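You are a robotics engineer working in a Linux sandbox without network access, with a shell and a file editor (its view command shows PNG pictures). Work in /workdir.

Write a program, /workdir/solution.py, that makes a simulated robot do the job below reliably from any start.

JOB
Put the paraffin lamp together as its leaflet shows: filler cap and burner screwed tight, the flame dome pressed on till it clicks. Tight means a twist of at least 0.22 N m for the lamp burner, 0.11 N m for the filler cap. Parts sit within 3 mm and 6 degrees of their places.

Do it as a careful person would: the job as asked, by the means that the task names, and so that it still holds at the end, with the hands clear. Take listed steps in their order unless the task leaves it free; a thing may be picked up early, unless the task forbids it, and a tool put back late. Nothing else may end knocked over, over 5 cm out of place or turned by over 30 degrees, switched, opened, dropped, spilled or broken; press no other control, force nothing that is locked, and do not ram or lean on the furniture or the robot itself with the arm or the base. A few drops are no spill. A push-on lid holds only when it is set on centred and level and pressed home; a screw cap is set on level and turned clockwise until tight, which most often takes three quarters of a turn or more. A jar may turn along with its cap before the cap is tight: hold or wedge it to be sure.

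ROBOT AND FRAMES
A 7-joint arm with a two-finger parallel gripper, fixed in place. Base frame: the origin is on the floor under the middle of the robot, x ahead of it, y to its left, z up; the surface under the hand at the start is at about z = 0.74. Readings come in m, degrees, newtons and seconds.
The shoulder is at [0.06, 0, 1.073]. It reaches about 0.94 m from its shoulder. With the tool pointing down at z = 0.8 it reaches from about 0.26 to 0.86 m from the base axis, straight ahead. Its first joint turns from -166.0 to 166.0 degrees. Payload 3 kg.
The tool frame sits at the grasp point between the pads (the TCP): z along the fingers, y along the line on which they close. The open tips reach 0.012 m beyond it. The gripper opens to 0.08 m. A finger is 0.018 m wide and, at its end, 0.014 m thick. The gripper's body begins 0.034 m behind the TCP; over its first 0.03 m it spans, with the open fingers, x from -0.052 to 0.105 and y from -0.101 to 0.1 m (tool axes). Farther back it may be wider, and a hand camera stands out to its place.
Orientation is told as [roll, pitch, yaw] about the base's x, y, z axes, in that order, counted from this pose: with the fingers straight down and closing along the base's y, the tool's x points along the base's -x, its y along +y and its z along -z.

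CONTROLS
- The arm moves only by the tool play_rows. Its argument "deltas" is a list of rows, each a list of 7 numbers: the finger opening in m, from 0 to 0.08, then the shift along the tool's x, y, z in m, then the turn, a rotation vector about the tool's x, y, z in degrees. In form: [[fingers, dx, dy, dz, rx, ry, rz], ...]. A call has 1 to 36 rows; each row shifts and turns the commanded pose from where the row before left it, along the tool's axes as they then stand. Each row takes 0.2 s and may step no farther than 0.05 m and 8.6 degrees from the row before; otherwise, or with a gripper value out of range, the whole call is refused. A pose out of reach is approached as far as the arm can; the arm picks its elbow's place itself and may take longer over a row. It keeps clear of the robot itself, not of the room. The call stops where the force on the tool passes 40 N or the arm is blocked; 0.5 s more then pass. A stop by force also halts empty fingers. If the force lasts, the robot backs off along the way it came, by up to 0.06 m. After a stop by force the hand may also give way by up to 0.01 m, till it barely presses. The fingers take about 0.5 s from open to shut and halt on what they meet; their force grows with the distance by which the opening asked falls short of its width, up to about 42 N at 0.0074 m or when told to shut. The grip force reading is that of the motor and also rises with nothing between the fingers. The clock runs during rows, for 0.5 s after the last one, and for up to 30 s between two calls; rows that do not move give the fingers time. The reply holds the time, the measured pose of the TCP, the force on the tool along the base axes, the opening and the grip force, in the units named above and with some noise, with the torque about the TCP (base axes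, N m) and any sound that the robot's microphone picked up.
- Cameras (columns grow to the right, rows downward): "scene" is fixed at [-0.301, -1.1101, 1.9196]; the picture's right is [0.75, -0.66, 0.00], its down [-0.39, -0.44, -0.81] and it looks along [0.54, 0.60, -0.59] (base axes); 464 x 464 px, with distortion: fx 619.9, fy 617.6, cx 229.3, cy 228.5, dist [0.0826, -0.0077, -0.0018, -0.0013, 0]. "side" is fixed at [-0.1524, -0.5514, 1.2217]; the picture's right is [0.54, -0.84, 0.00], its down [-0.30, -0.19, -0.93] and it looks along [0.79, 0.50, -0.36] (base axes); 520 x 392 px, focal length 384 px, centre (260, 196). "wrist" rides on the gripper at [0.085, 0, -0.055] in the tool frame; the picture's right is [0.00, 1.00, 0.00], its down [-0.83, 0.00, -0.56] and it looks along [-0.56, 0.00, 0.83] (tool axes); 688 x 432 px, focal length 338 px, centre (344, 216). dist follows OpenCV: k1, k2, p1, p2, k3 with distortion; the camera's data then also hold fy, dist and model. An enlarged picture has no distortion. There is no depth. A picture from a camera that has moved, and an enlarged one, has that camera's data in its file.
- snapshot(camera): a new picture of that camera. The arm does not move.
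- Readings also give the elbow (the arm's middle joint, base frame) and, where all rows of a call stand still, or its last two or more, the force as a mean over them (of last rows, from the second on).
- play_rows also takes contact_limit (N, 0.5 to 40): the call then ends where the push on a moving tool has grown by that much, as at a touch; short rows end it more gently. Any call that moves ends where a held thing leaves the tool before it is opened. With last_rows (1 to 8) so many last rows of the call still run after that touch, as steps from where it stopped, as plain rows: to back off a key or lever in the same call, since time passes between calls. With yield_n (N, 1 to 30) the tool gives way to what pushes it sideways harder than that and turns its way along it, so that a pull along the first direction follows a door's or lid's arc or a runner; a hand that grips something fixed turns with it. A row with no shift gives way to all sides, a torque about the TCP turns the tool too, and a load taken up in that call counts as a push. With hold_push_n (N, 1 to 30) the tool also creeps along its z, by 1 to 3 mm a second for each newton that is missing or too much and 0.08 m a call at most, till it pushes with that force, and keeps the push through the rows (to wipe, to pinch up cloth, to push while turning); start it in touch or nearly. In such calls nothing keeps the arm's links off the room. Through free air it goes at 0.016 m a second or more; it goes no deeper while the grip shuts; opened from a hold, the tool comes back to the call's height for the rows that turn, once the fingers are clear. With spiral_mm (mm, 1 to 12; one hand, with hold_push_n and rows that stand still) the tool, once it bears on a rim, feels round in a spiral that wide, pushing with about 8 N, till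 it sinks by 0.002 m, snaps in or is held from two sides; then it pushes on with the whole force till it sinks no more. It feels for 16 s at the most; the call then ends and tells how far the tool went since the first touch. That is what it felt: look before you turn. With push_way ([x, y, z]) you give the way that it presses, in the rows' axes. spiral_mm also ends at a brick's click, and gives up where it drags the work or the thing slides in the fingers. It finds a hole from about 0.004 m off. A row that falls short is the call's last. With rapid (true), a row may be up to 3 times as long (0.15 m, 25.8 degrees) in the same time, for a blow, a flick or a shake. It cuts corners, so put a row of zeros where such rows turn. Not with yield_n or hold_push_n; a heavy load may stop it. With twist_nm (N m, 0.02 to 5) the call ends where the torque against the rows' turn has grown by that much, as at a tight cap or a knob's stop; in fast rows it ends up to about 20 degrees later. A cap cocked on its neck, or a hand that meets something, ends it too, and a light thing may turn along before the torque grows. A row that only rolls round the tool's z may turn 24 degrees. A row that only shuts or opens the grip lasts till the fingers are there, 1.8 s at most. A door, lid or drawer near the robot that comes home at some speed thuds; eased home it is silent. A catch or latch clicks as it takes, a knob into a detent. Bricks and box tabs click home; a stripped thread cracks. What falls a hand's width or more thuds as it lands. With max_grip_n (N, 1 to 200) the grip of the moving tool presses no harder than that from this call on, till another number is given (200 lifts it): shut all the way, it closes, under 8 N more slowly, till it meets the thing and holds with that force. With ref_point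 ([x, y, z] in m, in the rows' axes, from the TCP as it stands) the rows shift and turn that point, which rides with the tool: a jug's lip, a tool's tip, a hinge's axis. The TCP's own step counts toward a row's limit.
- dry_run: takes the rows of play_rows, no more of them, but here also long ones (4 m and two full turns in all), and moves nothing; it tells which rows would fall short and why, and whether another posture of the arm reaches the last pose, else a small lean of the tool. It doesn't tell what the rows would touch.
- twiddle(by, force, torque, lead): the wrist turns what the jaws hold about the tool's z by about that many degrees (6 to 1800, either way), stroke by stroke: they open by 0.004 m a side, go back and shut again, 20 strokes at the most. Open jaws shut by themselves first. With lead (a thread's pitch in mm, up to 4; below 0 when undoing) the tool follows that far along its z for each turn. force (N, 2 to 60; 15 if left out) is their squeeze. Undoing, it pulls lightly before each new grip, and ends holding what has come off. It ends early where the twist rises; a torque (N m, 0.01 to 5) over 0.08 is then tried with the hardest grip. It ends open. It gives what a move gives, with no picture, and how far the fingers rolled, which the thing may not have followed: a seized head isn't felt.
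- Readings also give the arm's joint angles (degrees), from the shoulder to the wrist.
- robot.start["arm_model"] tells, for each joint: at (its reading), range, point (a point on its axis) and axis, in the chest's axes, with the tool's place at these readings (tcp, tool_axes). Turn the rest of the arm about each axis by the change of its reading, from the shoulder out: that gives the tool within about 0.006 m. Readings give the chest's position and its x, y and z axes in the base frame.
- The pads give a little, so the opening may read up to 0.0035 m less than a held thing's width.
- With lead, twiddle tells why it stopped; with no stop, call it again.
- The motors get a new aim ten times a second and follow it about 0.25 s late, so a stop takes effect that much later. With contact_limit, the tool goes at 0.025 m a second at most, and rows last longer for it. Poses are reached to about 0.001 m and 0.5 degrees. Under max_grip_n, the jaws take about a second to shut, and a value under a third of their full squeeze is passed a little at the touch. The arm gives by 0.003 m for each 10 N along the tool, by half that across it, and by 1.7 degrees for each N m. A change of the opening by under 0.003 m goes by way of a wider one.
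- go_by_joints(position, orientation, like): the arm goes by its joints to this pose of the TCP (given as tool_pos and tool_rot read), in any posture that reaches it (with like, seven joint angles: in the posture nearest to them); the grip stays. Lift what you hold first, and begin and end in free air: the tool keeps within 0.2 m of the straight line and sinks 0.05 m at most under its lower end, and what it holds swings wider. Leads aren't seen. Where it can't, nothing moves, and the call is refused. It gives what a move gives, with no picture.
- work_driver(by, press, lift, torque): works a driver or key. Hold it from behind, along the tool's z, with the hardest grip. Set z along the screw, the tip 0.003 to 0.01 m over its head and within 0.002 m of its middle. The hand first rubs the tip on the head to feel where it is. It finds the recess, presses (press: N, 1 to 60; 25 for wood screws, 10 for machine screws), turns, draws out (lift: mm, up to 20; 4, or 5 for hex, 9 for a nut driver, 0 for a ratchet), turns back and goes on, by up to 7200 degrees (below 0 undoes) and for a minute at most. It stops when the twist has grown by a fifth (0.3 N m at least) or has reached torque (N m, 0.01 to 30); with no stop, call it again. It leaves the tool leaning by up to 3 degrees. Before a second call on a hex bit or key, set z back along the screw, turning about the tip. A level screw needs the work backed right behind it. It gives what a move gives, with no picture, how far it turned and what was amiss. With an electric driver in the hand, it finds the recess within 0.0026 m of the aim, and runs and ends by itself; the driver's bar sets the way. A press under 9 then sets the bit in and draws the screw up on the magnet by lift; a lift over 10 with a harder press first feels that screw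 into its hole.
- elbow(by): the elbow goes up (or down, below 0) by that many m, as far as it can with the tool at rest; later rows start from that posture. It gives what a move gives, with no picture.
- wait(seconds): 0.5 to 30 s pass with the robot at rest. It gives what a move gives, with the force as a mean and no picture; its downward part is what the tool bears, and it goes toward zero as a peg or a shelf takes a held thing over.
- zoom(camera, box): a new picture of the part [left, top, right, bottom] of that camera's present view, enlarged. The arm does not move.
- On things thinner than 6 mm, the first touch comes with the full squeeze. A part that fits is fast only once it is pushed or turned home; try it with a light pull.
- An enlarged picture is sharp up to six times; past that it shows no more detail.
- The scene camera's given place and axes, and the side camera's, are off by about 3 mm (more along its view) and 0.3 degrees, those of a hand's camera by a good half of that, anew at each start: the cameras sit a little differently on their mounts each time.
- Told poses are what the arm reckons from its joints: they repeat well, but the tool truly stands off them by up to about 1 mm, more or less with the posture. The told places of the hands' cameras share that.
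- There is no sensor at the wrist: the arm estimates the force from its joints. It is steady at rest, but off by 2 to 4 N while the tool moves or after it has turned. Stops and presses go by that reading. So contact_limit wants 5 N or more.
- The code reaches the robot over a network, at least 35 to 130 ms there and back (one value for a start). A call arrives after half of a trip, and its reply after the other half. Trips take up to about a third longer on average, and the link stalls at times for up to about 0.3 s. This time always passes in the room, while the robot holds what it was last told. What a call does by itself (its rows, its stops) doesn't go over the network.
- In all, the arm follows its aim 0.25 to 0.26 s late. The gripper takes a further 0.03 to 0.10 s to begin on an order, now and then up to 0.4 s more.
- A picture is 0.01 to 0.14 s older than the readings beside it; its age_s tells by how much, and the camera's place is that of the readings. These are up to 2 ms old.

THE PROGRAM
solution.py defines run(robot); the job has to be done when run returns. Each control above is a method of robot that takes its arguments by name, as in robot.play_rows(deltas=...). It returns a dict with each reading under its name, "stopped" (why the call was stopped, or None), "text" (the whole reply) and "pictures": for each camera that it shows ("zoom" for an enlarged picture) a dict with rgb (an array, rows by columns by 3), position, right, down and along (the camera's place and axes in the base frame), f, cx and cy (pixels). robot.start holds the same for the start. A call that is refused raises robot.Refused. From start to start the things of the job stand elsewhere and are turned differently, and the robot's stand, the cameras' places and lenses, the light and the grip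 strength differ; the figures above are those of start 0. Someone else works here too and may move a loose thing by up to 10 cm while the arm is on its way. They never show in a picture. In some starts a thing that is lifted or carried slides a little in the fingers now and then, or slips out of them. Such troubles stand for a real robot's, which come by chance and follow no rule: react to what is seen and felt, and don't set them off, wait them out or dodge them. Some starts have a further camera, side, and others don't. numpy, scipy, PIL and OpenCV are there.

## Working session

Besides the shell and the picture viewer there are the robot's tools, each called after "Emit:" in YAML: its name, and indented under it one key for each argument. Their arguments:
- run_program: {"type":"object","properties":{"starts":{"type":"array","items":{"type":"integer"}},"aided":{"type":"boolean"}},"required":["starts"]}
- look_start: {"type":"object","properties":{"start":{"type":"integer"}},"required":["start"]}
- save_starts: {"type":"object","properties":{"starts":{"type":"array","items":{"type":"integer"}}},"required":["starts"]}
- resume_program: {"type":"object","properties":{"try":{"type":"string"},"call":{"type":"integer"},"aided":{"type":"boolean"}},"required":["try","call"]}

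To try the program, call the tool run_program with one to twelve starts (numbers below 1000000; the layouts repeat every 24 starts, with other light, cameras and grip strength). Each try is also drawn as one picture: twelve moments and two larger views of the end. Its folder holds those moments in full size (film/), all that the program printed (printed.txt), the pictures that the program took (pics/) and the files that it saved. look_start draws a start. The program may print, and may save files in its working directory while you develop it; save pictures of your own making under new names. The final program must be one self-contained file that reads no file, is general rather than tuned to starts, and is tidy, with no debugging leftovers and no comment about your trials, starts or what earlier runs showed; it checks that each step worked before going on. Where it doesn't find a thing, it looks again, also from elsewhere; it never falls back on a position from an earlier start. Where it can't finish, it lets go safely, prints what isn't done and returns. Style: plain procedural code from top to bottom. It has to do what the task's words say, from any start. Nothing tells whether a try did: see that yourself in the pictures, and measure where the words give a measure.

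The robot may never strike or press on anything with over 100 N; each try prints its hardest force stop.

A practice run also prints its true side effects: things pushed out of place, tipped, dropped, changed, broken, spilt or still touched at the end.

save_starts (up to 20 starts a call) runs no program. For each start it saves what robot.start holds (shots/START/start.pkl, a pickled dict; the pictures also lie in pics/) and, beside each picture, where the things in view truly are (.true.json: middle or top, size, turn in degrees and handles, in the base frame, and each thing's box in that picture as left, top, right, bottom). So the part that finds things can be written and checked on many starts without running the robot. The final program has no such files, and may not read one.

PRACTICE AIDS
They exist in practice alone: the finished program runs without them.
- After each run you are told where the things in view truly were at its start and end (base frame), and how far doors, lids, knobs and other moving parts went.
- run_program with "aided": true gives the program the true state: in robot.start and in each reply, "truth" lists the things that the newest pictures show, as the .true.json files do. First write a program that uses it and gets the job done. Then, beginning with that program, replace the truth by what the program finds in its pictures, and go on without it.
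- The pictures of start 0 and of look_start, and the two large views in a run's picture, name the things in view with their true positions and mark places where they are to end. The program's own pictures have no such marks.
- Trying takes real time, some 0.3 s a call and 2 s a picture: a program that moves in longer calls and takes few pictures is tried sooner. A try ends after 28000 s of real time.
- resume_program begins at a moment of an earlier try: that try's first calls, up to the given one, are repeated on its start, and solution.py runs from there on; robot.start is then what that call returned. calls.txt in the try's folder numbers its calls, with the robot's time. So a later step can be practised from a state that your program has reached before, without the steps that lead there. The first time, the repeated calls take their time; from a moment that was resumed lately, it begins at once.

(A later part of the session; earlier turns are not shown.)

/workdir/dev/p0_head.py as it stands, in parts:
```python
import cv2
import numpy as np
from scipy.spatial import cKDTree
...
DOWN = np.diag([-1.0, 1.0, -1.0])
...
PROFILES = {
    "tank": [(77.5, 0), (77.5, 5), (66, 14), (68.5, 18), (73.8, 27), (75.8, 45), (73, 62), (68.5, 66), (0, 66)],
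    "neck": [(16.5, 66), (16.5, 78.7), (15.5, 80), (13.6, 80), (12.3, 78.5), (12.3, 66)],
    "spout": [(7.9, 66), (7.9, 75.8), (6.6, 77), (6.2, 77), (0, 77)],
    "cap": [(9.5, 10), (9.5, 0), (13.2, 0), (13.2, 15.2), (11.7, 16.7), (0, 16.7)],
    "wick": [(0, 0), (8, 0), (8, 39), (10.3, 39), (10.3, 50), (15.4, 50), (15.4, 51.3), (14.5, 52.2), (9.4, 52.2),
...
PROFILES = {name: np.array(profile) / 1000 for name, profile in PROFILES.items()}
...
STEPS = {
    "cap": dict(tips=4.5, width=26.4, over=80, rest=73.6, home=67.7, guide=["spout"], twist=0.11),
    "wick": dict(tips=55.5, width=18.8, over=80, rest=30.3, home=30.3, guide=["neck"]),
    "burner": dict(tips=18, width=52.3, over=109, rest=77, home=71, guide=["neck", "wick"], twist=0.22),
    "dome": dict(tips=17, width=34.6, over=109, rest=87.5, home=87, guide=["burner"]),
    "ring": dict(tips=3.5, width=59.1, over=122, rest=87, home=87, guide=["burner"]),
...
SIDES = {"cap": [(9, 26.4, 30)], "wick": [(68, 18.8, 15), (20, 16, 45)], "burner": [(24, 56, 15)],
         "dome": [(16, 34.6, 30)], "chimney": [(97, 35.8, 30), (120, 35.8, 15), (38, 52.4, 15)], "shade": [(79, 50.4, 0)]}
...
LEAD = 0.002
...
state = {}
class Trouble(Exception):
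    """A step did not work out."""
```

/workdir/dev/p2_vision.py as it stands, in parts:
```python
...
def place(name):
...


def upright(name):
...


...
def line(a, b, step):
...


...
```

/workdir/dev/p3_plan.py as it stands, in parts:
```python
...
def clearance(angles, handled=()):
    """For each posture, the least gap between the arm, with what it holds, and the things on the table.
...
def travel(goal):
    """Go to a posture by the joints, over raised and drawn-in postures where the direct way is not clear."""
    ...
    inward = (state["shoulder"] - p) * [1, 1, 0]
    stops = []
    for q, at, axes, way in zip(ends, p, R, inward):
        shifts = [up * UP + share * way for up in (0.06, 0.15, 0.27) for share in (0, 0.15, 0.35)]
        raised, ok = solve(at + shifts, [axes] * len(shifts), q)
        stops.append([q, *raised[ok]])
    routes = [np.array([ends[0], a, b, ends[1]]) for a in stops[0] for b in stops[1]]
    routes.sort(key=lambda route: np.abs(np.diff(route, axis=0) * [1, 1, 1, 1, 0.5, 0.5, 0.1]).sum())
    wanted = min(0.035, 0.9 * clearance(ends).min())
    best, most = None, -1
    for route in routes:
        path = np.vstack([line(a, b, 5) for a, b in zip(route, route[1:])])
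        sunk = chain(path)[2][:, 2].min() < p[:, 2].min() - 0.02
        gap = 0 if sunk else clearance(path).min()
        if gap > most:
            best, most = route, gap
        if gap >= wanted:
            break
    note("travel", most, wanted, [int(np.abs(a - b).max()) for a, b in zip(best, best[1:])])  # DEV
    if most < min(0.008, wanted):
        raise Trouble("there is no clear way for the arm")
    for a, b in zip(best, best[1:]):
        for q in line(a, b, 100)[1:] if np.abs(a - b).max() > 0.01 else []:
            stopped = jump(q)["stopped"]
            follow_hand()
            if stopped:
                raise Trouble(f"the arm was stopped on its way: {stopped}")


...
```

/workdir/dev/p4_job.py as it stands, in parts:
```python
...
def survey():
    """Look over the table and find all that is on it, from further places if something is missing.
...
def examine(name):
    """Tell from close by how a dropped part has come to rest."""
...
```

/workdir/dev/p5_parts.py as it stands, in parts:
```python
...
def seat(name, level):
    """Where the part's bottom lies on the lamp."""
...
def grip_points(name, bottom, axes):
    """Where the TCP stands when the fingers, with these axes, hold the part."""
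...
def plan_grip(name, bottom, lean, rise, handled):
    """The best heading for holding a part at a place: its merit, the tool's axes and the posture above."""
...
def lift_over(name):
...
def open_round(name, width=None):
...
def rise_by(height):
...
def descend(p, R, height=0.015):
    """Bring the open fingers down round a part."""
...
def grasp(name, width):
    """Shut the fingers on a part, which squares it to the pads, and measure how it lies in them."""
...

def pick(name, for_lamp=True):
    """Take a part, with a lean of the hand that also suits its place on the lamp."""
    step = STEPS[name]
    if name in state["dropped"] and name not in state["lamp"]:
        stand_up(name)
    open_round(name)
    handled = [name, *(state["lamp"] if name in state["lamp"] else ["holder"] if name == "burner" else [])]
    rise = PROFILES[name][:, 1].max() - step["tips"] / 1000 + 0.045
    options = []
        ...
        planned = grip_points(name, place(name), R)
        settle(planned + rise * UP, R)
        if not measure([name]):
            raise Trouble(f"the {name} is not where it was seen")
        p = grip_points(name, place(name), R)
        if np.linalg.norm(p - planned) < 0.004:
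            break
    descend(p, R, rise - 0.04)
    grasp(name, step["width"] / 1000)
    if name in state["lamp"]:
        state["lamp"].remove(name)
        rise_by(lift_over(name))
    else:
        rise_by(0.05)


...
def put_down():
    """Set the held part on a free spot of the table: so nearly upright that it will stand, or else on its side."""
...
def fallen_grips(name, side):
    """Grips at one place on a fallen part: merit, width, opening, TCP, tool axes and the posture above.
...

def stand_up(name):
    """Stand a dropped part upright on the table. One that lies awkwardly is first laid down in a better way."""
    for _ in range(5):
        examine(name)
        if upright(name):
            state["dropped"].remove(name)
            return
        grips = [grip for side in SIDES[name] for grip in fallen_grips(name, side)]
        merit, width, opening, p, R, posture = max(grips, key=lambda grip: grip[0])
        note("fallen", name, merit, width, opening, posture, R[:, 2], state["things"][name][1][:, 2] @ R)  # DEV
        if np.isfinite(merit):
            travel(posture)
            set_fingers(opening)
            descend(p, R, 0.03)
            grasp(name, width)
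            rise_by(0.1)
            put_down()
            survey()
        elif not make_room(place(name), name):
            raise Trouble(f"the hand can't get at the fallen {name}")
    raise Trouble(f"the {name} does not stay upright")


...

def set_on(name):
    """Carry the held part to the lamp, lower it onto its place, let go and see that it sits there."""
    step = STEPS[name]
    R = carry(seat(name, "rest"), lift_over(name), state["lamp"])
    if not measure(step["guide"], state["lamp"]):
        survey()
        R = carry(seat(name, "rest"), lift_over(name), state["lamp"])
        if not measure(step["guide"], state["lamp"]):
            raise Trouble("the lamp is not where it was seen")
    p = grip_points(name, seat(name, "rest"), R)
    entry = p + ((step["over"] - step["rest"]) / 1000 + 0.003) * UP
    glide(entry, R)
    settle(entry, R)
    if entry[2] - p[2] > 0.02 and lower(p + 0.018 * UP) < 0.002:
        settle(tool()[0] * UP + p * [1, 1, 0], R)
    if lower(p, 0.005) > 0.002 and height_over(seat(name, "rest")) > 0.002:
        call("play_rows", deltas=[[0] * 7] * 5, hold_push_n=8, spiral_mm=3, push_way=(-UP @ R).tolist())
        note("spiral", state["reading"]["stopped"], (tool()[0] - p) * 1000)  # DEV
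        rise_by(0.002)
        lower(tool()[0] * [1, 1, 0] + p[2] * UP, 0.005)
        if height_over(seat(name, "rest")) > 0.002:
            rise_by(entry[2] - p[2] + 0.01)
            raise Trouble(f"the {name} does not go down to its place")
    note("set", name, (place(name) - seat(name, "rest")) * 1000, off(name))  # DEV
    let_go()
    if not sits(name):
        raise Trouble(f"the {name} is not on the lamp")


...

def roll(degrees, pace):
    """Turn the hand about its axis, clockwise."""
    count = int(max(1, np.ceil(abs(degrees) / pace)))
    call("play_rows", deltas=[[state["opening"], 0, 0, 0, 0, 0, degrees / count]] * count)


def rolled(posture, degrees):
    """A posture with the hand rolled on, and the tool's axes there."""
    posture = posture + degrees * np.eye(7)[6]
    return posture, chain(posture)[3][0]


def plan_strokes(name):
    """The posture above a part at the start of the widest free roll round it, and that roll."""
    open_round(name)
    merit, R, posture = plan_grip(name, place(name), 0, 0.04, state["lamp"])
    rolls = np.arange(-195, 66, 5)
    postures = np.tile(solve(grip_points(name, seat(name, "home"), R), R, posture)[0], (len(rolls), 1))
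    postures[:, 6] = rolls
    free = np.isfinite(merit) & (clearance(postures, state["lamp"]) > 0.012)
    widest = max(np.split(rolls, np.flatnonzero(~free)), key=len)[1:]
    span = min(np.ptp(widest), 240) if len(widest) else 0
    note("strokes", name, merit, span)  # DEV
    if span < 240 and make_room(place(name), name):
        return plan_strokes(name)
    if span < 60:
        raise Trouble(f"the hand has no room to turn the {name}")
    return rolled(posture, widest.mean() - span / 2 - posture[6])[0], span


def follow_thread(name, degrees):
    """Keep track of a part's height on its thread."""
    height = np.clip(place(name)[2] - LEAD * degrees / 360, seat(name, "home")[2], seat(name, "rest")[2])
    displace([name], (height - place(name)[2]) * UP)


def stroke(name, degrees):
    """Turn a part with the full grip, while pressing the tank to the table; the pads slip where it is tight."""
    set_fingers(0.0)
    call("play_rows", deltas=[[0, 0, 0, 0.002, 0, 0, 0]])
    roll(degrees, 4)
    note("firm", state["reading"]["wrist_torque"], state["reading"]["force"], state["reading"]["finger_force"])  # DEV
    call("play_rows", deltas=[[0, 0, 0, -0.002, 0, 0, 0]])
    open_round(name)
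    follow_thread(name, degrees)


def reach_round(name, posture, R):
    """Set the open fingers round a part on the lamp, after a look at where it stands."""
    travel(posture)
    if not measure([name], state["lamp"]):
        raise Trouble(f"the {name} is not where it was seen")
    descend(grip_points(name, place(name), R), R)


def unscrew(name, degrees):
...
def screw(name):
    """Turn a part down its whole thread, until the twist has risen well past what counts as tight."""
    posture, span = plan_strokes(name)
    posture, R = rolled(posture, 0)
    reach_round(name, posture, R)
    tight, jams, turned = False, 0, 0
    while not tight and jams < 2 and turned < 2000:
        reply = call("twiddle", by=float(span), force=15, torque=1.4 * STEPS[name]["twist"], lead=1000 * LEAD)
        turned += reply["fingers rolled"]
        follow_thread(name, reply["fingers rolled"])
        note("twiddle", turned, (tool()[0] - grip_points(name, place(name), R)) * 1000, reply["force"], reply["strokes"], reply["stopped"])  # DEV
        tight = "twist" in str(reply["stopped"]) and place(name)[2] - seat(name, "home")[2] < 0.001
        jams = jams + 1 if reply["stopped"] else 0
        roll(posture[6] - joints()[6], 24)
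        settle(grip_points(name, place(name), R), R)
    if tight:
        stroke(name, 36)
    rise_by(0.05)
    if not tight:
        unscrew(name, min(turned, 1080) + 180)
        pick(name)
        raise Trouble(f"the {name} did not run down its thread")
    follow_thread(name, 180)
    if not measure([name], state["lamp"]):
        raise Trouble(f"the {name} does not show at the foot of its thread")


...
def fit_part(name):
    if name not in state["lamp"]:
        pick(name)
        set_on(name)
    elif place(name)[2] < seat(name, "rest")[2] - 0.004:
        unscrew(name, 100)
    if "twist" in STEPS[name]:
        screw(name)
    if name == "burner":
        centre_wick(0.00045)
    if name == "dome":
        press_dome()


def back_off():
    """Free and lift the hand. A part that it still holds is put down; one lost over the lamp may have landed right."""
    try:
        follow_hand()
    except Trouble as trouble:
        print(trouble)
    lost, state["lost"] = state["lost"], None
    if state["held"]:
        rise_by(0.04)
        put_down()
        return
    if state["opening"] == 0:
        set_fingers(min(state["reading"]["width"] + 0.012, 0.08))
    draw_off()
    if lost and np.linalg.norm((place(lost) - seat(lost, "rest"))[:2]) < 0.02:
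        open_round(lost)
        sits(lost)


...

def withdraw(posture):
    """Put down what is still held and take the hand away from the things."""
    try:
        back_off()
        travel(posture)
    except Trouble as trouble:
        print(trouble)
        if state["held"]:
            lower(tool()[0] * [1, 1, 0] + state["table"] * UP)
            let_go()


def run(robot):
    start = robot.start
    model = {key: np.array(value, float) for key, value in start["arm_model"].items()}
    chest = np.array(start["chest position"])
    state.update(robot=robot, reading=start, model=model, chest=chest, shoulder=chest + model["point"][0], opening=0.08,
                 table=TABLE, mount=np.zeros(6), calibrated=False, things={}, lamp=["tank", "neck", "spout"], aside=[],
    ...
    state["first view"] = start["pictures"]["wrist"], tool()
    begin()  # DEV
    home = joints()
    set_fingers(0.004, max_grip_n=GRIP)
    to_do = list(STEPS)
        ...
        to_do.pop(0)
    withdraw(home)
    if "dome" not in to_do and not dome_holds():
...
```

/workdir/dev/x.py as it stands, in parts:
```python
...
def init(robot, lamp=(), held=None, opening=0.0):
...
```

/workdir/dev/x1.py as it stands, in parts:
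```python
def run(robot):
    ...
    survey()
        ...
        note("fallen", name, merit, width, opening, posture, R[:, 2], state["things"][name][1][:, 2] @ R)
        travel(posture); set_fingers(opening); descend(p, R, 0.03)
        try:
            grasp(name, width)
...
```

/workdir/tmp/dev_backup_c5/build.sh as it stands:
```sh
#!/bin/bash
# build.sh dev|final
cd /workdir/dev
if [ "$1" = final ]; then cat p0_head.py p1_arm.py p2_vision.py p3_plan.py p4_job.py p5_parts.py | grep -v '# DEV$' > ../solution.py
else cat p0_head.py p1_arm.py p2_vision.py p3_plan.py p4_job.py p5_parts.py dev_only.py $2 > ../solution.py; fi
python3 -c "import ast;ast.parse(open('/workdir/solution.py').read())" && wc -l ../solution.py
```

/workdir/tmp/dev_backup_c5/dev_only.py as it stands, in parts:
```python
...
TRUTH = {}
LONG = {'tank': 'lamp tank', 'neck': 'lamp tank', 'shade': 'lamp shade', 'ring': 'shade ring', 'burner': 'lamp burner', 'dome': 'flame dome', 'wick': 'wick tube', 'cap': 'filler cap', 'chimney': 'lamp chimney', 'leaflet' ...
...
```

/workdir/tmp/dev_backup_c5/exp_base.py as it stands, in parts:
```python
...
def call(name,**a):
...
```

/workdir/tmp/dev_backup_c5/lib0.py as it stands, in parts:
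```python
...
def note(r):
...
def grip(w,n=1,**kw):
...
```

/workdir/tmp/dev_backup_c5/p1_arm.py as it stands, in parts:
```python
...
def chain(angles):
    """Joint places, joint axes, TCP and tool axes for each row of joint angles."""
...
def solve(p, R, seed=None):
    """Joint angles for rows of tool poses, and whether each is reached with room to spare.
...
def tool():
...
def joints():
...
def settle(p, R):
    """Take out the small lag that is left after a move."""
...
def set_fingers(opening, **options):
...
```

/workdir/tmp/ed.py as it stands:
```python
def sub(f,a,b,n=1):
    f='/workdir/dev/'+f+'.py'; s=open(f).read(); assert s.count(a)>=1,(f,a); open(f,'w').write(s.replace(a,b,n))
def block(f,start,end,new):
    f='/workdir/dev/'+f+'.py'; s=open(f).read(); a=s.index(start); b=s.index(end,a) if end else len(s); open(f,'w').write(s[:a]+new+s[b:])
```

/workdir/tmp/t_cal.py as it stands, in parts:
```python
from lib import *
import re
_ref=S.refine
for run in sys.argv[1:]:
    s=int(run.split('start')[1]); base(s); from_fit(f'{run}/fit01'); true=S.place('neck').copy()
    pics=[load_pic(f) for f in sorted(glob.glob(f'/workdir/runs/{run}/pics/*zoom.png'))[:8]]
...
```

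```bash
cd /workdir; for s in 7 9; do echo == $s; tail -4 runs/037_start$s/log.txt | cut -c1-200; done; echo == 10; grep "twiddle\|firm\|strokes\|offset\|nudge\|HEARD\|cal " runs/037_start10/log.txt | cut -c1-200; echo == 7;  grep -B6 -A2 TROUBLE runs/037_start7/log.txt | cut -c1-200; echo == 11;  grep -B4 -A12 TROUBLE runs/037_start11/log.txt | grep -v travel| cut -c1-200
```

```text
== 7
429 t616 set shade [-0.535 0.392 -0.42] err[-1.4 -0.6]
432 t619 measure (shade) 0.785 0.431 [-0.551 0.536 0] err[-1.4 -0.6] fit41
432 t619 placed shade [-0.551 0.536 0]
433 t621 travel -0.0508 -0.0457 (0 61 0)
== 9
450 t649 set shade [0.506 -0.397 -0.152] err[-1.  -1.9]
453 t653 measure (shade) 0.774 0.515 [0.477 -0.187 0] err[-0.  -1.5] fit43
453 t653 placed shade [0.477 -0.187 0]
454 t654 travel -0.0288 -0.0259 (0 65 0)
== 10
38 t70 cal [0.266 0.284 0.031 0.032 0.234 0.233 0.222 0.171] [-1 1.6 1.8] [0.22 -0.074 0.477] -0.703
115 t176 strokes cap 1.47 240
127 t201 twiddle 240 [1.4 -0.1 -0.4] (5.1 5.5 3.5) 2 None
133 t216 twiddle 480 [0.849 -0.313 0.269] (3.2 5 4.1) 2 None
139 t231 twiddle 720 [2 -1.4 0.3] (5.6 7.2 5.1) 2 None
143 t245 twiddle 960 [0.649 0.087 0.336] (2.7 7.1 3.5) 2 None
148 t265 twiddle 1.08e+03 [0.249 -0.013 -0.797] (-1 2.3 -0.2) 3 the twist at the wrist rose to the torque asked for
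156 t274 firm (0.07 -0.03 0.25) (1 -4.3 4.2) 22.3
238 t373 strokes burner 1.5 240
251 t396 twiddle 240 [-0.1 1.3 -0.1] (3.6 5.3 5.8) 2 None
256 t410 twiddle 480 [0.058 1.04 0.669] (3.5 4.7 5) 2 None
262 t426 twiddle 720 [-0.242 1.04 0.603] (2.9 5.8 4.7) 2 None
266 t439 twiddle 960 [-0.142 0.737 -0.164] (4.9 6.5 3.8) 2 None
272 t465 twiddle 1.2e+03 [-0.1 0.2 1.5] (4 4.5 4.2) 4 None
278 t483 twiddle 1.44e+03 [-2.3 0 3.3] (3.6 5.1 5.6) 2 None
283 t500 twiddle 1.44e+03 [-0.542 0.337 0.103] (-0.1 1.3 2.5) 2 the twist at the wrist rose to the torque asked for
291 t510 firm (-0.09 0.4 0.37) (0.8 -1.9 7.4) 20.4
296 t514 offset [-0.086 0.05 -0] [0.736 0.762] fit24
337 t562 HEARD snap play_rows
== 7
34 t58 travel 0.05 0.035 (0 102 0)
37 t63 travel 0.05 0.035 (0 19 0)
39 t65 cal [0.253 0.181 0.129 0.2 0.076 0.35 0.199 0.302] [0.1 -2.2 -1.5] [0.081 0.007 -0.095] -0.771
40 t68 pick cap (1.48) [-38.6 13.9 0 148 -0 17.9 71.4]
40 t68 travel 0.046 0.035 (0 23 0)
46 t74 measure (cap) 0.00956 0.00397 [-1.1 -2.5 0] err[ 27.4 -67.5] fit01
46 t74 TROUBLE the cap is not where it was seen
48 t77 travel 0.05 0.035 (0 71 0)
50 t80 travel 0.05 0.035 (0 32 0)
== 11
251 t410 offset [0.409 0.035 -0] [0.643 0.776] fit20
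252 t412 pick dome (-inf -inf 1.13) [-13.9 64.6 0.8 60.1 1.7 30.4 -185]
259 t421 measure (dome) 0.0135 0.00233 [-7.7 5.8 0] err[ 43.3 -27.7] fit21
259 t421 TROUBLE the dome is not where it was seen
281 t454 prism leaflet [1.05 -0.384 0.738] -94 0.441
281 t454 prism holder [0.642 -0.36 0.738] 243 0.67
281 t454 found tank 0.616 0.37 err[1. 2.] 5 [0 0 1]
281 t454 found shade 0.662 0.413 err[2.5 5. ] 5 [0 0 1]
--
363 t554 measure (chimney) 0.634 0.71 [-1.3 -1 0] err[-0.3  2. ] fit32
369 t562 lower [0.1 -0.7 -1.3] (0.3 -0.5 -0.1)
374 t566 grip chimney 0.0362 24.9
375 t566 inhand chimney 0.776 1 [0.717 -0.466 -0.486] [-0.082 -0.017 -0] fit33
376 t568 TROUBLE the chimney has slipped out of the fingers
398 t598 prism leaflet [1.05 -0.388 0.738] -96 0.44
398 t598 prism holder [0.642 -0.36 0.738] 243 0.665
398 t598 found tank 0.59 0.344 err[1.  3.5] 5 [0 0 1]
398 t598 found shade 0.659 0.424 err[2.5 5. ] 5 [0 0 1]
```

View /workdir/runs/037_start7/film.png

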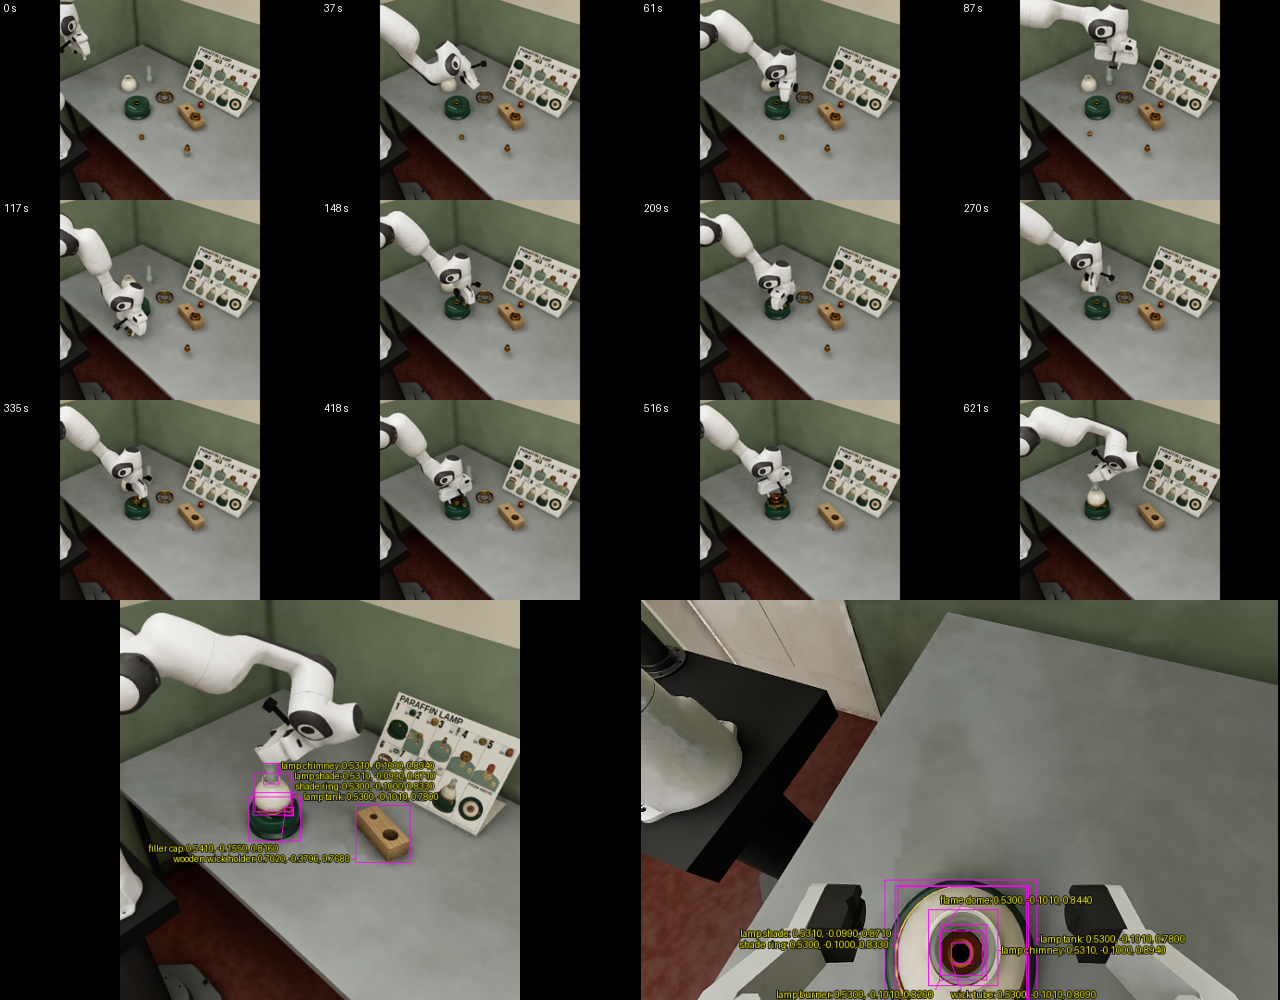

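```bash
cd /workdir; for d in runs/031_start* runs/037_start*; do echo $d $(grep " grip " $d/log.txt | awk '{printf "%s ", $6}'); grep -B1 "firm" $d/log.txt | grep -v "^--" | cut -d' ' -f3- | cut -c1-90 | paste - - ; grep " offset" $d/log.txt | cut -d' ' -f3-9 | tr '\n' ' '; echo; done
```

```text
runs/031_start1 26.8 27 27.6 26.9 26.7 27.3 26.6
twiddle 1.09e+03 [-0.514 0.22 -0.38] (1.2 0.8 -0.1) 3 the twist at the wrist rose to the t	firm (0.18 0.2 0.37) (-1.4 -2.2 2.5) 27.3
twiddle 1.12e+03 [-0.634 0.199 0.12] (1 2.1 0.6) 3 the twist at the wrist rose to the torq	firm (-0.02 -0.03 0.16) (0.4 -2.8 1.4) 25.3
lower [0.262 -0.323 0.02] (0 -1.2 -0.2)	firm (-0.05 -0.37 0.02) (1.7 0.8 2.8) 26.4
twiddle 64 [-1.13 0.881 0.92] (-0.7 2 0.2) 3 the twist at the wrist rose to the torque ask	firm (-0.05 0 0.39) (-1 -0.5 2.3) 25.6
lower [-0.037 -0.886 -0.68] (-0.2 0.4 1.1)	firm (-0.05 -0.09 -0.07) (4.6 0 2.5) 25.3
twiddle 85 [-1.1 1.09 0.636] (1.1 2.8 1.6) 3 the twist at the wrist rose to the torque ask	firm (0.44 0.12 0.32) (1.6 -0.9 3.6) 26.4
offset [-0.489 0.274 -0] [0.626 0.794] fit20 offset [0.68 -0.516 -0] [0.681 0.809] fit27 offset [-0.035 0.003 -0] [0.728 0.782] fit36 
runs/031_start2 27 27.5 27.5 19 27.4 26.8 27.2 26.9
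twiddle 1.08e+03 [-0.242 -0.235 0.672] (0.1 -1.3 0.3) 4 the twist at the wrist rose to the	firm (-0.03 -0.06 0.21) (1 -4.5 0.3) 27.1
twiddle 1.09e+03 [-0.023 -0.172 1.07] (0.2 -0.3 1.1) 3 the twist at the wrist rose to the 	firm (0.15 -0.1 0.6) (0.8 -1.9 4.2) 26.9
lower [-0.243 0.06 -0.028] (0.2 0.7 0.1)	firm (0.06 -0.11 0.01) (-3.5 -3.6 5) 25.8
twiddle 95 [-0.617 -0.453 0.845] (-1.4 -0.2 -0.2) 3 the twist at the wrist rose to the tor	firm (-0.11 0.07 0.52) (-1 -2.3 2.1) 27.2
offset [0.522 0.019 -0] [0.634 0.794] fit20 offset [-0.016 -0.059 -0] [0.64 0.827] fit28 
runs/031_start3 24.5 24.8 24.6 24.5 24.1 24.2 24.3 24.5 24.4
twiddle 1.08e+03 [-0.724 0.053 0.308] (-2 -0.1 -1.6) 3 the twist at the wrist rose to the 	firm (0.08 -0.01 0.05) (-2.2 -2.3 1.9) 24.1
twiddle 1.08e+03 [-1.7 0.7 -0] (-0.4 2.7 0.8) 3 the twist at the wrist rose to the torque 	firm (0.18 -0.05 0.65) (-3.3 -1.6 4.5) 27.3
offset [0.12 0.246 -0] [0.652 0.801] fit20 
runs/031_start6 23.9 23
twiddle 1.08e+03 [0.483 0.5 0.216] (0.2 -0.7 -0.6) 3 the twist at the wrist rose to the to	firm (0.05 0.08 0.5) (-1.9 -2.2 5.8) 23.5

runs/037_start10 22.2 22.3 21.9 21.7 22.3 21.5 22 21.7
twiddle 1.08e+03 [0.249 -0.013 -0.797] (-1 2.3 -0.2) 3 the twist at the wrist rose to the 	firm (0.07 -0.03 0.25) (1 -4.3 4.2) 22.3
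twiddle 1.44e+03 [-0.542 0.337 0.103] (-0.1 1.3 2.5) 2 the twist at the wrist rose to the 	firm (-0.09 0.4 0.37) (0.8 -1.9 7.4) 20.4
offset [-0.086 0.05 -0] [0.736 0.762] fit24 
runs/037_start11 24.7 25.8 25.1 25.6 25.1 24.9 24.9 25
twiddle 1.09e+03 [0.429 -0.298 0.056] (-0.1 0.3 -0.8) 3 the twist at the wrist rose to the	firm (-0.2 0.06 0.03) (2.3 -1.4 1.2) 25.2
twiddle 1.11e+03 [-0.489 -0.475 1.26] (0 -0.8 0.8) 3 the twist at the wrist rose to the to	firm (0.28 -0.22 0.13) (-0.2 -4.4 3.9) 24.8
offset [0.409 0.035 -0] [0.643 0.776] fit20 
runs/037_start7 23.2 23.1 23.1 22.9 23.1 22.9 22
twiddle 1.09e+03 [1.4 -0.6 0.3] (-1.1 0.3 1.4) 3 the twist at the wrist rose to the torque	firm (-0.2 0.06 0.15) (1.7 0.8 4.3) 22.8
twiddle 1.1e+03 [0.078 -0.387 0.571] (-1.4 -0.1 1) 3 the twist at the wrist rose to the to	firm (0.1 -0.05 0.23) (1.6 -2.3 1.6) 23.4
offset [0.094 0.271 -0] [0.668 0.842] fit21 
runs/037_start8 25.7 26.5 26.7 25.6 26.5 25.9 26
twiddle 1.08e+03 [0.658 -0.163 0.572] (0.7 -1.7 -0.3) 3 the twist at the wrist rose to the	firm (0.12 0.15 0.2) (0.3 -3.5 2.2) 25.6
twiddle 1.11e+03 [-0.415 -0.744 -0.028] (-2.2 -2.2 -0.9) 3 the twist at the wrist rose to 	firm (0.08 -0.13 0.51) (-1.1 -6 1.9) 26.7
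offset [-0.101 -0.21 -0] [0.687 0.806] fit20 
runs/037_start9 23.3 23.6 23.6 23.8 23.8 23.4 23.9 23.7
twiddle 1.12e+03 [0.915 -0.853 -0.105] (-1.3 2.7 -0.9) 3 the twist at the wrist rose to th	firm (-0.2 0.01 0.19) (-0.7 -0.5 3.1) 23.5
twiddle 1.11e+03 [0.59 -0.159 0.295] (-0.8 1.3 0) 3 the twist at the wrist rose to the tor	firm (-0.19 0.37 0.03) (4.4 1.5 3.2) 21.1
offset [0.388 -0.011 -0] [0.765 0.798] fit23 
```

```bash
cd /workdir; cat > tmp/tab.py <<'E'
import sys,glob,re,collections
d=collections.defaultdict(list)
for g in sys.argv[1:]:
  for f in sorted(glob.glob(f'/workdir/runs/{g}/log.txt')):
    s=f.split('start')[1].split('/')[0]
    for l in open(f):
        m=re.match(r'\d+ t\d+ measure \((.*?)\) (\S+) (\S+)',l)
        if m: d['measure '+m[1]].append((float(m[2])+float(m[3]),'%s:%.2f/%.2f'%(s,float(m[2]),float(m[3]))))
        m=re.match(r'\d+ t\d+ found (\w+) (\S+) (\S+)',l)
        if m: d['found '+m[1]].append((float(m[2]),'%s:%.2f/%.2f'%(s,float(m[2]),float(m[3]))))
        m=re.match(r'\d+ t\d+ inhand (\w+) (\S+) (\S+)',l)
        if m: d['inhand '+m[1]].append((float(m[2]),'%s:%.2f(%s)'%(s,float(m[2]),m[3])))
        m=re.match(r'\d+ t\d+ prism (\w+) \[.*\] \S+ (\S+)',l)
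        if m: d['prism '+m[1]].append((float(m[2]),'%s:%.2f'%(s,float(m[2]))))
        m=re.match(r'\d+ t\d+ (set|placed) (\w+) \[(.*?)\]',l)
        if m: v=[float(x) for x in m[3].split()]; n=(v[0]**2+v[1]**2)**.5; d[m[1]+' '+m[2]].append((-n,'%s:%.1f,%.1f'%(s,n,v[2])))
for k in sorted(d): print(k,len(d[k]),' '.join(x[1] for x in sorted(d[k])[:5]))
E
python3 tmp/tab.py '037*'; grep -h "spiral\|pressed\|put down" runs/037*/log.txt | cut -c1-200
```

```text
found burner 6 11:0.55/0.52 9:0.59/0.54 7:0.60/0.58 10:0.66/0.62 8:0.66/0.71
found cap 6 9:0.48/0.59 11:0.49/0.72 10:0.51/0.68 8:0.63/0.79 7:0.64/0.77
found chimney 8 7:0.35/0.47 11:0.36/0.36 9:0.38/0.44 10:0.40/0.48 11:0.43/0.35
found dome 7 11:0.50/0.61 11:0.54/0.66 7:0.55/0.61 9:0.60/0.69 7:0.63/0.64
found ring 7 8:0.71/0.52 7:0.73/0.51 11:0.73/0.58 7:0.74/0.55 11:0.77/0.62
found shade 8 11:0.66/0.42 11:0.66/0.41 11:0.67/0.41 9:0.68/0.38 7:0.76/0.42
found tank 8 11:0.59/0.34 11:0.62/0.37 11:0.64/0.36 9:0.67/0.37 7:0.72/0.41
found wick 6 11:0.38/0.59 9:0.42/0.59 7:0.45/0.62 10:0.47/0.60 8:0.54/0.62
inhand burner 10 8:0.74(1) 7:0.75(1) 10:0.77(1) 10:0.78(1) 11:0.79(1)
inhand cap 10 11:0.89(1) 11:0.90(1) 7:0.91(1) 7:0.91(1) 10:0.91(1)
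inhand chimney 13 9:0.55(1) 9:0.70(1) 10:0.73(1) 7:0.74(1) 10:0.75(1)
inhand dome 10 7:0.85(1) 7:0.86(1) 8:0.87(1) 11:0.87(1) 8:0.87(1)
inhand ring 10 7:0.65(1) 10:0.68(1) 8:0.68(1) 11:0.74(1) 7:0.74(1)
inhand shade 11 11:0.89(30) 8:0.90(1) 10:0.92(1) 10:0.93(1) 7:0.94(1)
inhand wick 13 10:0.59(1) 10:0.61(1) 8:0.61(1) 10:0.64(1) 8:0.66(1)
measure burner 30 9:0.54/0.54 7:0.53/0.59 7:0.56/0.61 11:0.60/0.57 7:0.58/0.60
measure burner ring 5 7:0.69/0.55 8:0.68/0.58 11:0.75/0.56 10:0.76/0.57 9:0.75/0.62
measure burner ring chimney 5 10:0.74/0.42 11:0.70/0.53 7:0.72/0.52 9:0.70/0.57 8:0.73/0.57
measure cap 21 7:0.01/0.00 7:0.45/0.70 10:0.53/0.64 7:0.52/0.68 8:0.50/0.73
measure chimney 12 10:0.56/0.61 11:0.55/0.66 9:0.56/0.64 11:0.54/0.70 10:0.55/0.72
measure dome 11 11:0.01/0.00 9:0.53/0.87 11:0.59/0.88 7:0.60/0.88 8:0.64/0.87
measure neck 5 7:0.46/0.56 11:0.52/0.58 8:0.51/0.62 10:0.58/0.65 9:0.65/0.72
measure neck wick 5 11:0.65/0.69 7:0.61/0.74 10:0.68/0.72 8:0.67/0.78 9:0.70/0.77
measure ring 10 7:0.73/0.46 8:0.72/0.51 10:0.76/0.55 7:0.71/0.61 10:0.72/0.61
measure shade 10 11:0.62/0.48 7:0.71/0.47 10:0.77/0.44 7:0.79/0.43 11:0.69/0.53
measure spout 5 11:0.53/0.78 7:0.63/0.73 10:0.56/0.83 8:0.57/0.83 9:0.57/0.88
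measure wick 11 9:0.56/0.66 10:0.62/0.66 7:0.59/0.71 8:0.64/0.68 11:0.62/0.71
placed burner 5 8:0.6,0.0 7:0.5,0.0 11:0.4,0.0 9:0.4,0.0 10:0.1,0.0
placed cap 5 8:0.7,0.0 9:0.5,0.0 7:0.4,0.0 10:0.2,0.0 11:0.1,0.0
placed chimney 5 11:1.8,0.0 10:1.3,0.0 9:1.0,0.0 8:0.6,0.0 7:0.6,0.0
placed dome 5 9:1.0,0.0 10:0.8,0.0 8:0.6,0.0 11:0.5,0.0 7:0.4,0.0
placed ring 5 8:0.9,0.0 7:0.7,0.0 11:0.6,0.0 10:0.5,0.0 9:0.2,0.0
placed shade 5 10:0.8,0.0 7:0.8,0.0 11:0.6,0.0 9:0.5,0.0 8:0.4,0.0
placed wick 5 11:2.0,0.0 7:1.6,0.0 10:1.4,0.0 8:0.4,0.0 9:0.3,0.0
prism holder 8 10:0.56 11:0.62 8:0.64 7:0.64 9:0.65
prism leaflet 8 11:0.41 11:0.44 11:0.44 9:0.45 7:0.45
set burner 5 10:0.9,0.2 8:0.9,0.1 7:0.6,0.1 11:0.2,0.7 9:0.2,-0.1
set cap 5 10:0.5,0.6 8:0.3,0.2 11:0.2,0.5 7:0.1,0.3 9:0.1,-0.4
set chimney 5 8:0.9,-0.3 11:0.7,0.4 9:0.6,0.3 7:0.5,-0.3 10:0.2,-0.5
set dome 5 9:0.8,-1.3 11:0.8,-0.6 8:0.5,-0.7 10:0.5,-0.6 7:0.1,-0.5
set ring 5 11:0.8,-0.0 7:0.5,-0.4 10:0.4,-0.1 9:0.2,-0.3 8:0.2,-0.2
set shade 5 7:0.7,-0.4 9:0.6,-0.2 8:0.5,-0.4 11:0.4,0.3 10:0.3,0.1
set wick 5 11:0.6,-0.2 7:0.6,0.2 8:0.5,-0.8 10:0.3,-0.4 9:0.2,-0.3
59 t102 put down wick [0.735 0.133 0.739] -0.109 -0
58 t100 put down chimney [0.623 0.094 0.739] -0.0403 -0
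```

```bash
cd /workdir; grep -h " pick " runs/037_start1[01]/log.txt runs/037_start9/log.txt | cut -c1-120 | sed 's/\[.*//' | tr '\n' ';'; echo; grep -h " travel " runs/037*/log.txt | awk '{print $4, $5}' | sort -n | head -12 | tr '\n' ';'
```

```text
39 t74 pick cap (-inf -inf 0.39 0.23 -inf -inf -inf) ;40 t80 pick wick (1.46) ;75 t124 pick cap (-inf -inf 0.4 0.42 -inf -inf -inf) ;161 t280 pick wick (1.47) ;199 t326 pick burner (1.49) ;297 t516 pick dome (1.41) ;341 t567 pick ring (1.48) ;384 t614 pick chimney (-inf 1.14) ;427 t668 pick shade (0.9) ;39 t69 pick cap (0.77 0.82 0.53 -inf -inf -inf 0.78) ;122 t219 pick wick (1.47) ;164 t265 pick burner (1.49) ;252 t412 pick dome (-inf -inf 1.13) ;282 t465 pick dome (1.08 1.24) ;320 t508 pick ring (1.47) ;357 t549 pick chimney (1.49) ;411 t640 pick chimney (1.46) ;450 t682 pick shade (0.89) ;38 t71 pick cap (-inf -inf -inf -inf -inf -inf -inf) ;39 t79 pick chimney (1.49) ;69 t114 pick cap (1.01 1.29) ;158 t268 pick wick (-inf -inf -inf 0.86 0.65 -inf -inf) ;194 t314 pick burner (1.47) ;281 t458 pick dome (1.03 1.06 1.2) ;323 t505 pick ring (1.43) ;366 t550 pick chimney (1.47) ;408 t594 pick shade (0.91) ;
-0.0508 -0.0457;-0.0288 -0.0259;0.021 0.0195;0.0213 0.0191;0.0214 0.0193;0.0218 0.0196;0.0219 0.0197;0.0222 0.0214;0.0225 0.0213;0.023 0.0207;0.0236 0.0212;0.0244 0.0219;
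```

```bash
cd /workdir/tmp; python3 - <<'E'
from ed import *
block('p3_plan','    wanted = min(0.035, 0.9','    for a, b in zip(best, best[1:]):','''    at_ends = clearance(ends) - 0.003
    best, most = None, -np.inf
    for route in routes:
        path = np.vstack([line(a, b, 5) for a, b in zip(route, route[1:])])
        tcp, gaps = chain(path)[2], clearance(path)
        wanted = np.minimum(0.035, (at_ends + 0.1 * np.linalg.norm(tcp[:, None] - p, axis=2)).min(1))
        spare = (gaps - wanted).min()
        if spare > most and (gaps >= np.minimum(wanted, 0.008)).all() and tcp[:, 2].min() > p[:, 2].min() - 0.02:
            best, most = route, spare
        if most >= 0:
            break
    if best is None:
        raise Trouble("there is no clear way for the arm")
    note("travel", most, at_ends, [int(np.abs(a - b).max()) for a, b in zip(best, best[1:])])  # DEV
''')
block('p5_parts','def pick(name','    travel(posture)\n    for _ in range(2):','''def rise_to_see(name):
    return PROFILES[name][:, 1].max() - STEPS[name]["tips"] / 1000 + 0.045


def plan_pick(name, for_lamp=True):
    """The best grip on a standing part, at a lean that also suits the lamp: merit, tool axes and posture above."""
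    open_round(name)
    handled = [name, *(state["lamp"] if name in state["lamp"] else ["holder"] if name == "burner" else [])]
    options = []
    for lean in (62, 70) if name == "shade" else (0, 15, 25, 35, 45, 55, -15):
        here, R, posture = plan_grip(name, place(name), lean, rise_to_see(name), handled)
        there = plan_grip(name, seat(name, "rest"), lean, lift_over(name), state["lamp"] + [name])[0] if for_lamp else 2
        options.append((min(here, there) - abs(lean) / 120, R, posture))
        if min(here, there) > 1.25:
            break
    note("pick", name, [round(o[0], 2) for o in options])  # DEV
    return max(options, key=lambda option: option[0])


def pick(name, for_lamp=True):
    """Take a part from the table or the lamp and lift it."""
    if name in state["dropped"] and name not in state["lamp"]:
        stand_up(name)
    merit, R, posture = with_room(plan_pick, name, 0.6) if for_lamp else plan_pick(name, False)
    if np.isinf(merit):
        raise Trouble(f"the hand can't get at the {name}")
    rise = rise_to_see(name)
''')
sub('p5_parts','grasp(name, step["width"] / 1000)','grasp(name, STEPS[name]["width"] / 1000)')
block('p5_parts','def stand_up(','def set_on(','''def plan_fallen(name):
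    return max((grip for side in SIDES[name] for grip in fallen_grips(name, side)), key=lambda grip: grip[0])


def stand_up(name):
    """Stand a dropped part upright on the table. One that lies awkwardly is first laid down in a better way."""
    for _ in range(5):
        examine(name)
        if upright(name):
            state["dropped"].remove(name)
            return
        merit, width, opening, p, R, posture = with_room(plan_fallen, name, -5)
        note("fallen", name, merit, width, opening, posture, R[:, 2], state["things"][name][1][:, 2] @ R)  # DEV
        if np.isinf(merit):
            raise Trouble(f"the hand can't get at the fallen {name}")
        travel(posture)
        set_fingers(opening)
        descend(p, R, 0.03)
        grasp(name, width)
        rise_by(0.1)
        put_down()
        survey()
    raise Trouble(f"the {name} does not stay upright")


def merit_without(others, plan, name):
    things = state["things"]
    state["things"] = {key: pose for key, pose in things.items() if key not in others}
    merit = plan(name)[0]
    state["things"] = things
    return merit


def with_room(plan, name, good):
    """Make a plan for a part. While its merit is not good and loose parts are to blame, set the worst one aside."""
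    while (best := plan(name))[0] < good:
        loose = [other for other in STEPS if other not in (name, *state["lamp"], *state["aside"])]
        if merit_without(loose, plan, name) <= best[0] + 0.25:
            break
        loose.sort(key=lambda other: np.linalg.norm(place(other) - place(name)))
        state["aside"].append(max(loose, key=lambda other: merit_without([other], plan, name)))
        pick(state["aside"][-1], for_lamp=False)
        put_down()
    return best


''')
block('p5_parts','def roll(','def rolled(','''def roll(degrees, pace, **options):
    """Turn the hand about its axis, clockwise; tells why it stopped, if it did."""
    count = int(max(1, np.ceil(abs(degrees) / pace)))
    return call("play_rows", deltas=[[state["opening"], 0, 0, 0, 0, 0, degrees / count]] * count, **options)["stopped"]


''')
block('p5_parts','def plan_strokes(','def follow_thread(','''def free_roll(name):
    """The widest free roll of the hand round a part on the lamp, and the posture above the part at its start."""
    open_round(name)
    merit, R, posture = plan_grip(name, place(name), 0, 0.04, state["lamp"])
    rolls = np.arange(-195, 66, 5)
    postures = np.tile(solve(grip_points(name, seat(name, "home"), R), R, posture)[0], (len(rolls), 1))
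    postures[:, 6] = rolls
    free = np.isfinite(merit) & (clearance(postures, state["lamp"]) > 0.012)
    widest = max(np.split(rolls, np.flatnonzero(~free)), key=len)[1:]
    if not len(widest):
        return 0, posture
    span = min(np.ptp(widest), 240)
    return span, rolled(posture, widest.mean() - span / 2 - posture[6])[0]


def plan_strokes(name):
    span, posture = with_room(free_roll, name, 180)
    note("strokes", name, span)  # DEV
    if span < 60:
        raise Trouble(f"the hand has no room to turn the {name}")
    return posture, span


''')
block('p5_parts','def stroke(','def reach_round(','''def thread_left(name):
    """How many degrees a part has still to go down its thread."""
    return 360 * (place(name)[2] - seat(name, "home")[2]) / LEAD


def stroke(name, degrees, **options):
    """Turn a part with the full grip, while pressing the tank to the table; the pads slip where it is tight."""
    set_fingers(0.0)
    call("play_rows", deltas=[[0, 0, 0, 0.002, 0, 0, 0]])
    stopped = roll(degrees, 4, **options)
    note("firm", state["reading"]["wrist_torque"], state["reading"]["force"], state["reading"]["finger_force"], stopped)  # DEV
    call("play_rows", deltas=[[0, 0, 0, -0.002, 0, 0, 0]])
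    open_round(name)
    follow_thread(name, degrees)
    return stopped


''')
block('p5_parts','    while not tight and jams < 2','        roll(posture[6] - joints()[6], 24)','''    while not tight and jams < 2 and turned < 1600:
        if thread_left(name) > 1:
            by = float(min(span, thread_left(name) + 70))
            reply = call("twiddle", by=by, force=15, torque=1.4 * STEPS[name]["twist"], lead=1000 * LEAD)
            stopped, by = reply["stopped"], reply["fingers rolled"]
            follow_thread(name, by)
            note("twiddle", turned + by, (tool()[0] - grip_points(name, place(name), R)) * 1000, reply["force"], reply["strokes"], stopped)  # DEV
        else:
            stopped, by = stroke(name, 48, twist_nm=STEPS[name]["twist"] + 0.09), 48
        turned += by
        tight = bool(re.search("twist|torque", stopped or "")) and thread_left(name) < 180
        jams = jams + 1 if stopped else 0
''')
sub('p0_head','import cv2\n','import re\n\nimport cv2\n')
sub('p5_parts','''    elif place(name)[2] < seat(name, "rest")[2] - 0.004:''','''    elif "twist" in STEPS[name] and thread_left(name) < 180:''')
block('p5_parts','def withdraw(','    except Trouble as trouble:\n        print(trouble)\n        if state["held"]','''def withdraw():
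    """Put down what is still held and take the hand away from the things."""
    try:
        back_off()
        travel(solve(state["shoulder"] + [0.33, 0, 0.1], DOWN)[0][0])
''')
sub('p5_parts','    home = joints()\n','')
sub('p5_parts','withdraw(home)','withdraw()')
E
cd ..; grep -h "twist_nm\|torque" runs/*/printed.txt | head -5 | cut -c1-250; sed -n 260,270p runs/037_start10/calls.txt; grep "fit2[23]" runs/037_start10/log.txt | cut -c1-100
```

```text
wrist_torque: [0.0, 0.0, 0.0]
wrist_torque [0.0, 0.0, 0.0]
wrist_torque: [-0.42, 0.08, -0.15]
wrist_torque: [0.28, -0.09, 0.29]
turn [0.7297, 0.0288, 0.8301] [0.2, -0.5, -36.7] F [-3.2, 3.5, 0.2] Tz -0.14 w 0.0255 stopped in row 5: the torque grew by the amount asked; the c 
260 415.5 s play_rows
261 416.5 s play_rows
262 425.6 s twiddle
263 428.2 s play_rows
264 429.3 s play_rows
265 430.1 s play_rows
266 439.2 s twiddle
267 441.8 s play_rows
268 442.8 s play_rows
269 443.7 s play_rows
270 444.5 s play_rows
240 t376 measure (burner) 0.639 0.681 [0.329 0.06 0] err[ 0.4 -0.9] fit22
295 t514 measure (burner) 0.601 0.738 [-3.2 -0.2 0] err[-0.8 -2.1] fit23
```

```bash
cd /workdir; python3 dev/mkstate.py 037_start10/fit22; cat > dev/x1.py <<'E'
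def tank():
    call('snapshot', camera='scene'); return [(TRUTH[LONG[n]]['yaw'], TRUTH[LONG[n]]['centre'][2]) for n in ('tank', 'burner', 'cap')]
def run(robot):
    init(robot, lamp=['cap', 'wick', 'burner'], opening=0.068)
    follow_thread('burner', 960); print(tank())
    for name, count in (('burner', 7), ('cap', 6)):
        rise_by(.05)
        if name == 'cap': unscrew('cap', 130); print('undone', tank())
        posture, span = plan_strokes(name); posture, R = rolled(posture, 0); reach_round(name, posture, R)
        for k in range(count):
            y0 = joints()[6]; s = stroke(name, 48, twist_nm=STEPS[name]["twist"] + 0.09)
            print(name, round(joints()[6] - y0), str(s)[:60], tank(), state['sounds'])
            roll(posture[6] - joints()[6], 24); settle(grip_points(name, place(name), R), R)
    rise_by(.05); withdraw()
E
cat dev/x_state.py dev/x_lib.py dev/x1.py > dev/x.py; dev/build.sh dev x.py
```

```text
1530 ../solution.py
```

Emit:
resume_program:
  try: "037_start10"
  call: 270
  aided: true

```text
start 10: the program crashed; ended at 582 s after 125 calls; force stops 3, the hardest at 48 N; side effects: pl burner is still touched; picture: runs/038_start10/film.png
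truly, at the start (base frame, m): lamp tank middle [0.677, -0.148, 0.78], turned -123.0 degrees; wick tube middle [0.674, -0.445, 0.78], turned 63.0 degrees; shade ring middle [0.571, 0.074, 0.746], turned -73.0 degrees; lamp chimney middle [0.9, 0.034, 0.807], turned -64.0 degrees; lamp shade middle [0.62, 0.291, 0.782], turned -42.0 degrees; filler cap middle [0.806, -0.438, 0.749], turned -2.0 degrees; lamp burner middle [0.574, -0.44, 0.799], turned -66.0 degrees; flame dome middle [0.523, -0.112, 0.757], turned 172.0 degrees; wooden wick holder middle [0.557, -0.404, 0.768], turned -66.0 degrees
truly, at the end (base frame, m): lamp tank middle [0.669, -0.142, 0.78], turned -118.0 degrees; wick tube middle [0.669, -0.143, 0.809], turned 87.0 degrees; shade ring middle [0.571, 0.074, 0.746], turned -73.0 degrees; lamp chimney middle [0.9, 0.034, 0.807], turned -64.0 degrees; lamp shade middle [0.62, 0.291, 0.782], turned -42.0 degrees; filler cap middle [0.643, -0.191, 0.817], turned -65.0 degrees; lamp burner middle [0.669, -0.142, 0.826], turned -41.0 degrees; flame dome middle [0.523, -0.112, 0.757], turned 172.0 degrees; wooden wick holder middle [0.557, -0.404, 0.768], turned -66.0 degrees; lamp leaflet middle [0.944, -0.367, 0.873], turned -89.0 degrees
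[(-123.0, 0.78), (85.0, 0.827), (-132.0, 0.816)]
burner 24 stopped in row 7: the torque grew by the amount asked; the c [(-123.0, 0.78), (59.0, 0.827), (-132.0, 0.816)] 
burner 43 None [(-123.0, 0.78), (11.0, 0.827), (-132.0, 0.816)] 
burner 42 None [(-123.0, 0.78), (-37.0, 0.826), (-132.0, 0.816)] 
burner 11 stopped in row 4: the torque grew by the amount asked; the c [(-123.0, 0.78), (-46.0, 0.826), (-132.0, 0.816)] 
burner 2 stopped in row 3: the torque grew by the amount asked; the c [(-123.0, 0.78), (-44.0, 0.826), (-132.0, 0.816)] 
burner 11 stopped in row 5: the torque grew by the amount asked; the c [(-123.0, 0.78), (-46.0, 0.826), (-132.0, 0.816)] 
burner 2 stopped in row 2: the torque grew by the amount asked; the c [(-123.0, 0.78), (-43.0, 0.826), (-132.0, 0.816)] 
undone [(-118.0, 0.78), (-41.0, 0.826), (-65.0, 0.817)]
Traceback (most recent call last):
  File "solution.py", line 1525, in run
    posture, span = plan_strokes(name); posture, R = rolled(posture, 0); reach_round(name, posture, R)
                                                                         ~~~~~~~~~~~^^^^^^^^^^^^^^^^^^
  File "solution.py", line 1235, in reach_round
    descend(grip_points(name, place(name), R), R)
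    ~~~~~~~^^^^^^^^^^^^^^^^^^^^^^^^^^^^^^^^^^^^^^
  File "solution.py", line 902, in descend
    raise Trouble("the fingers met something on their way down")
<run_path>.Trouble: the fingers met something on their way down
```

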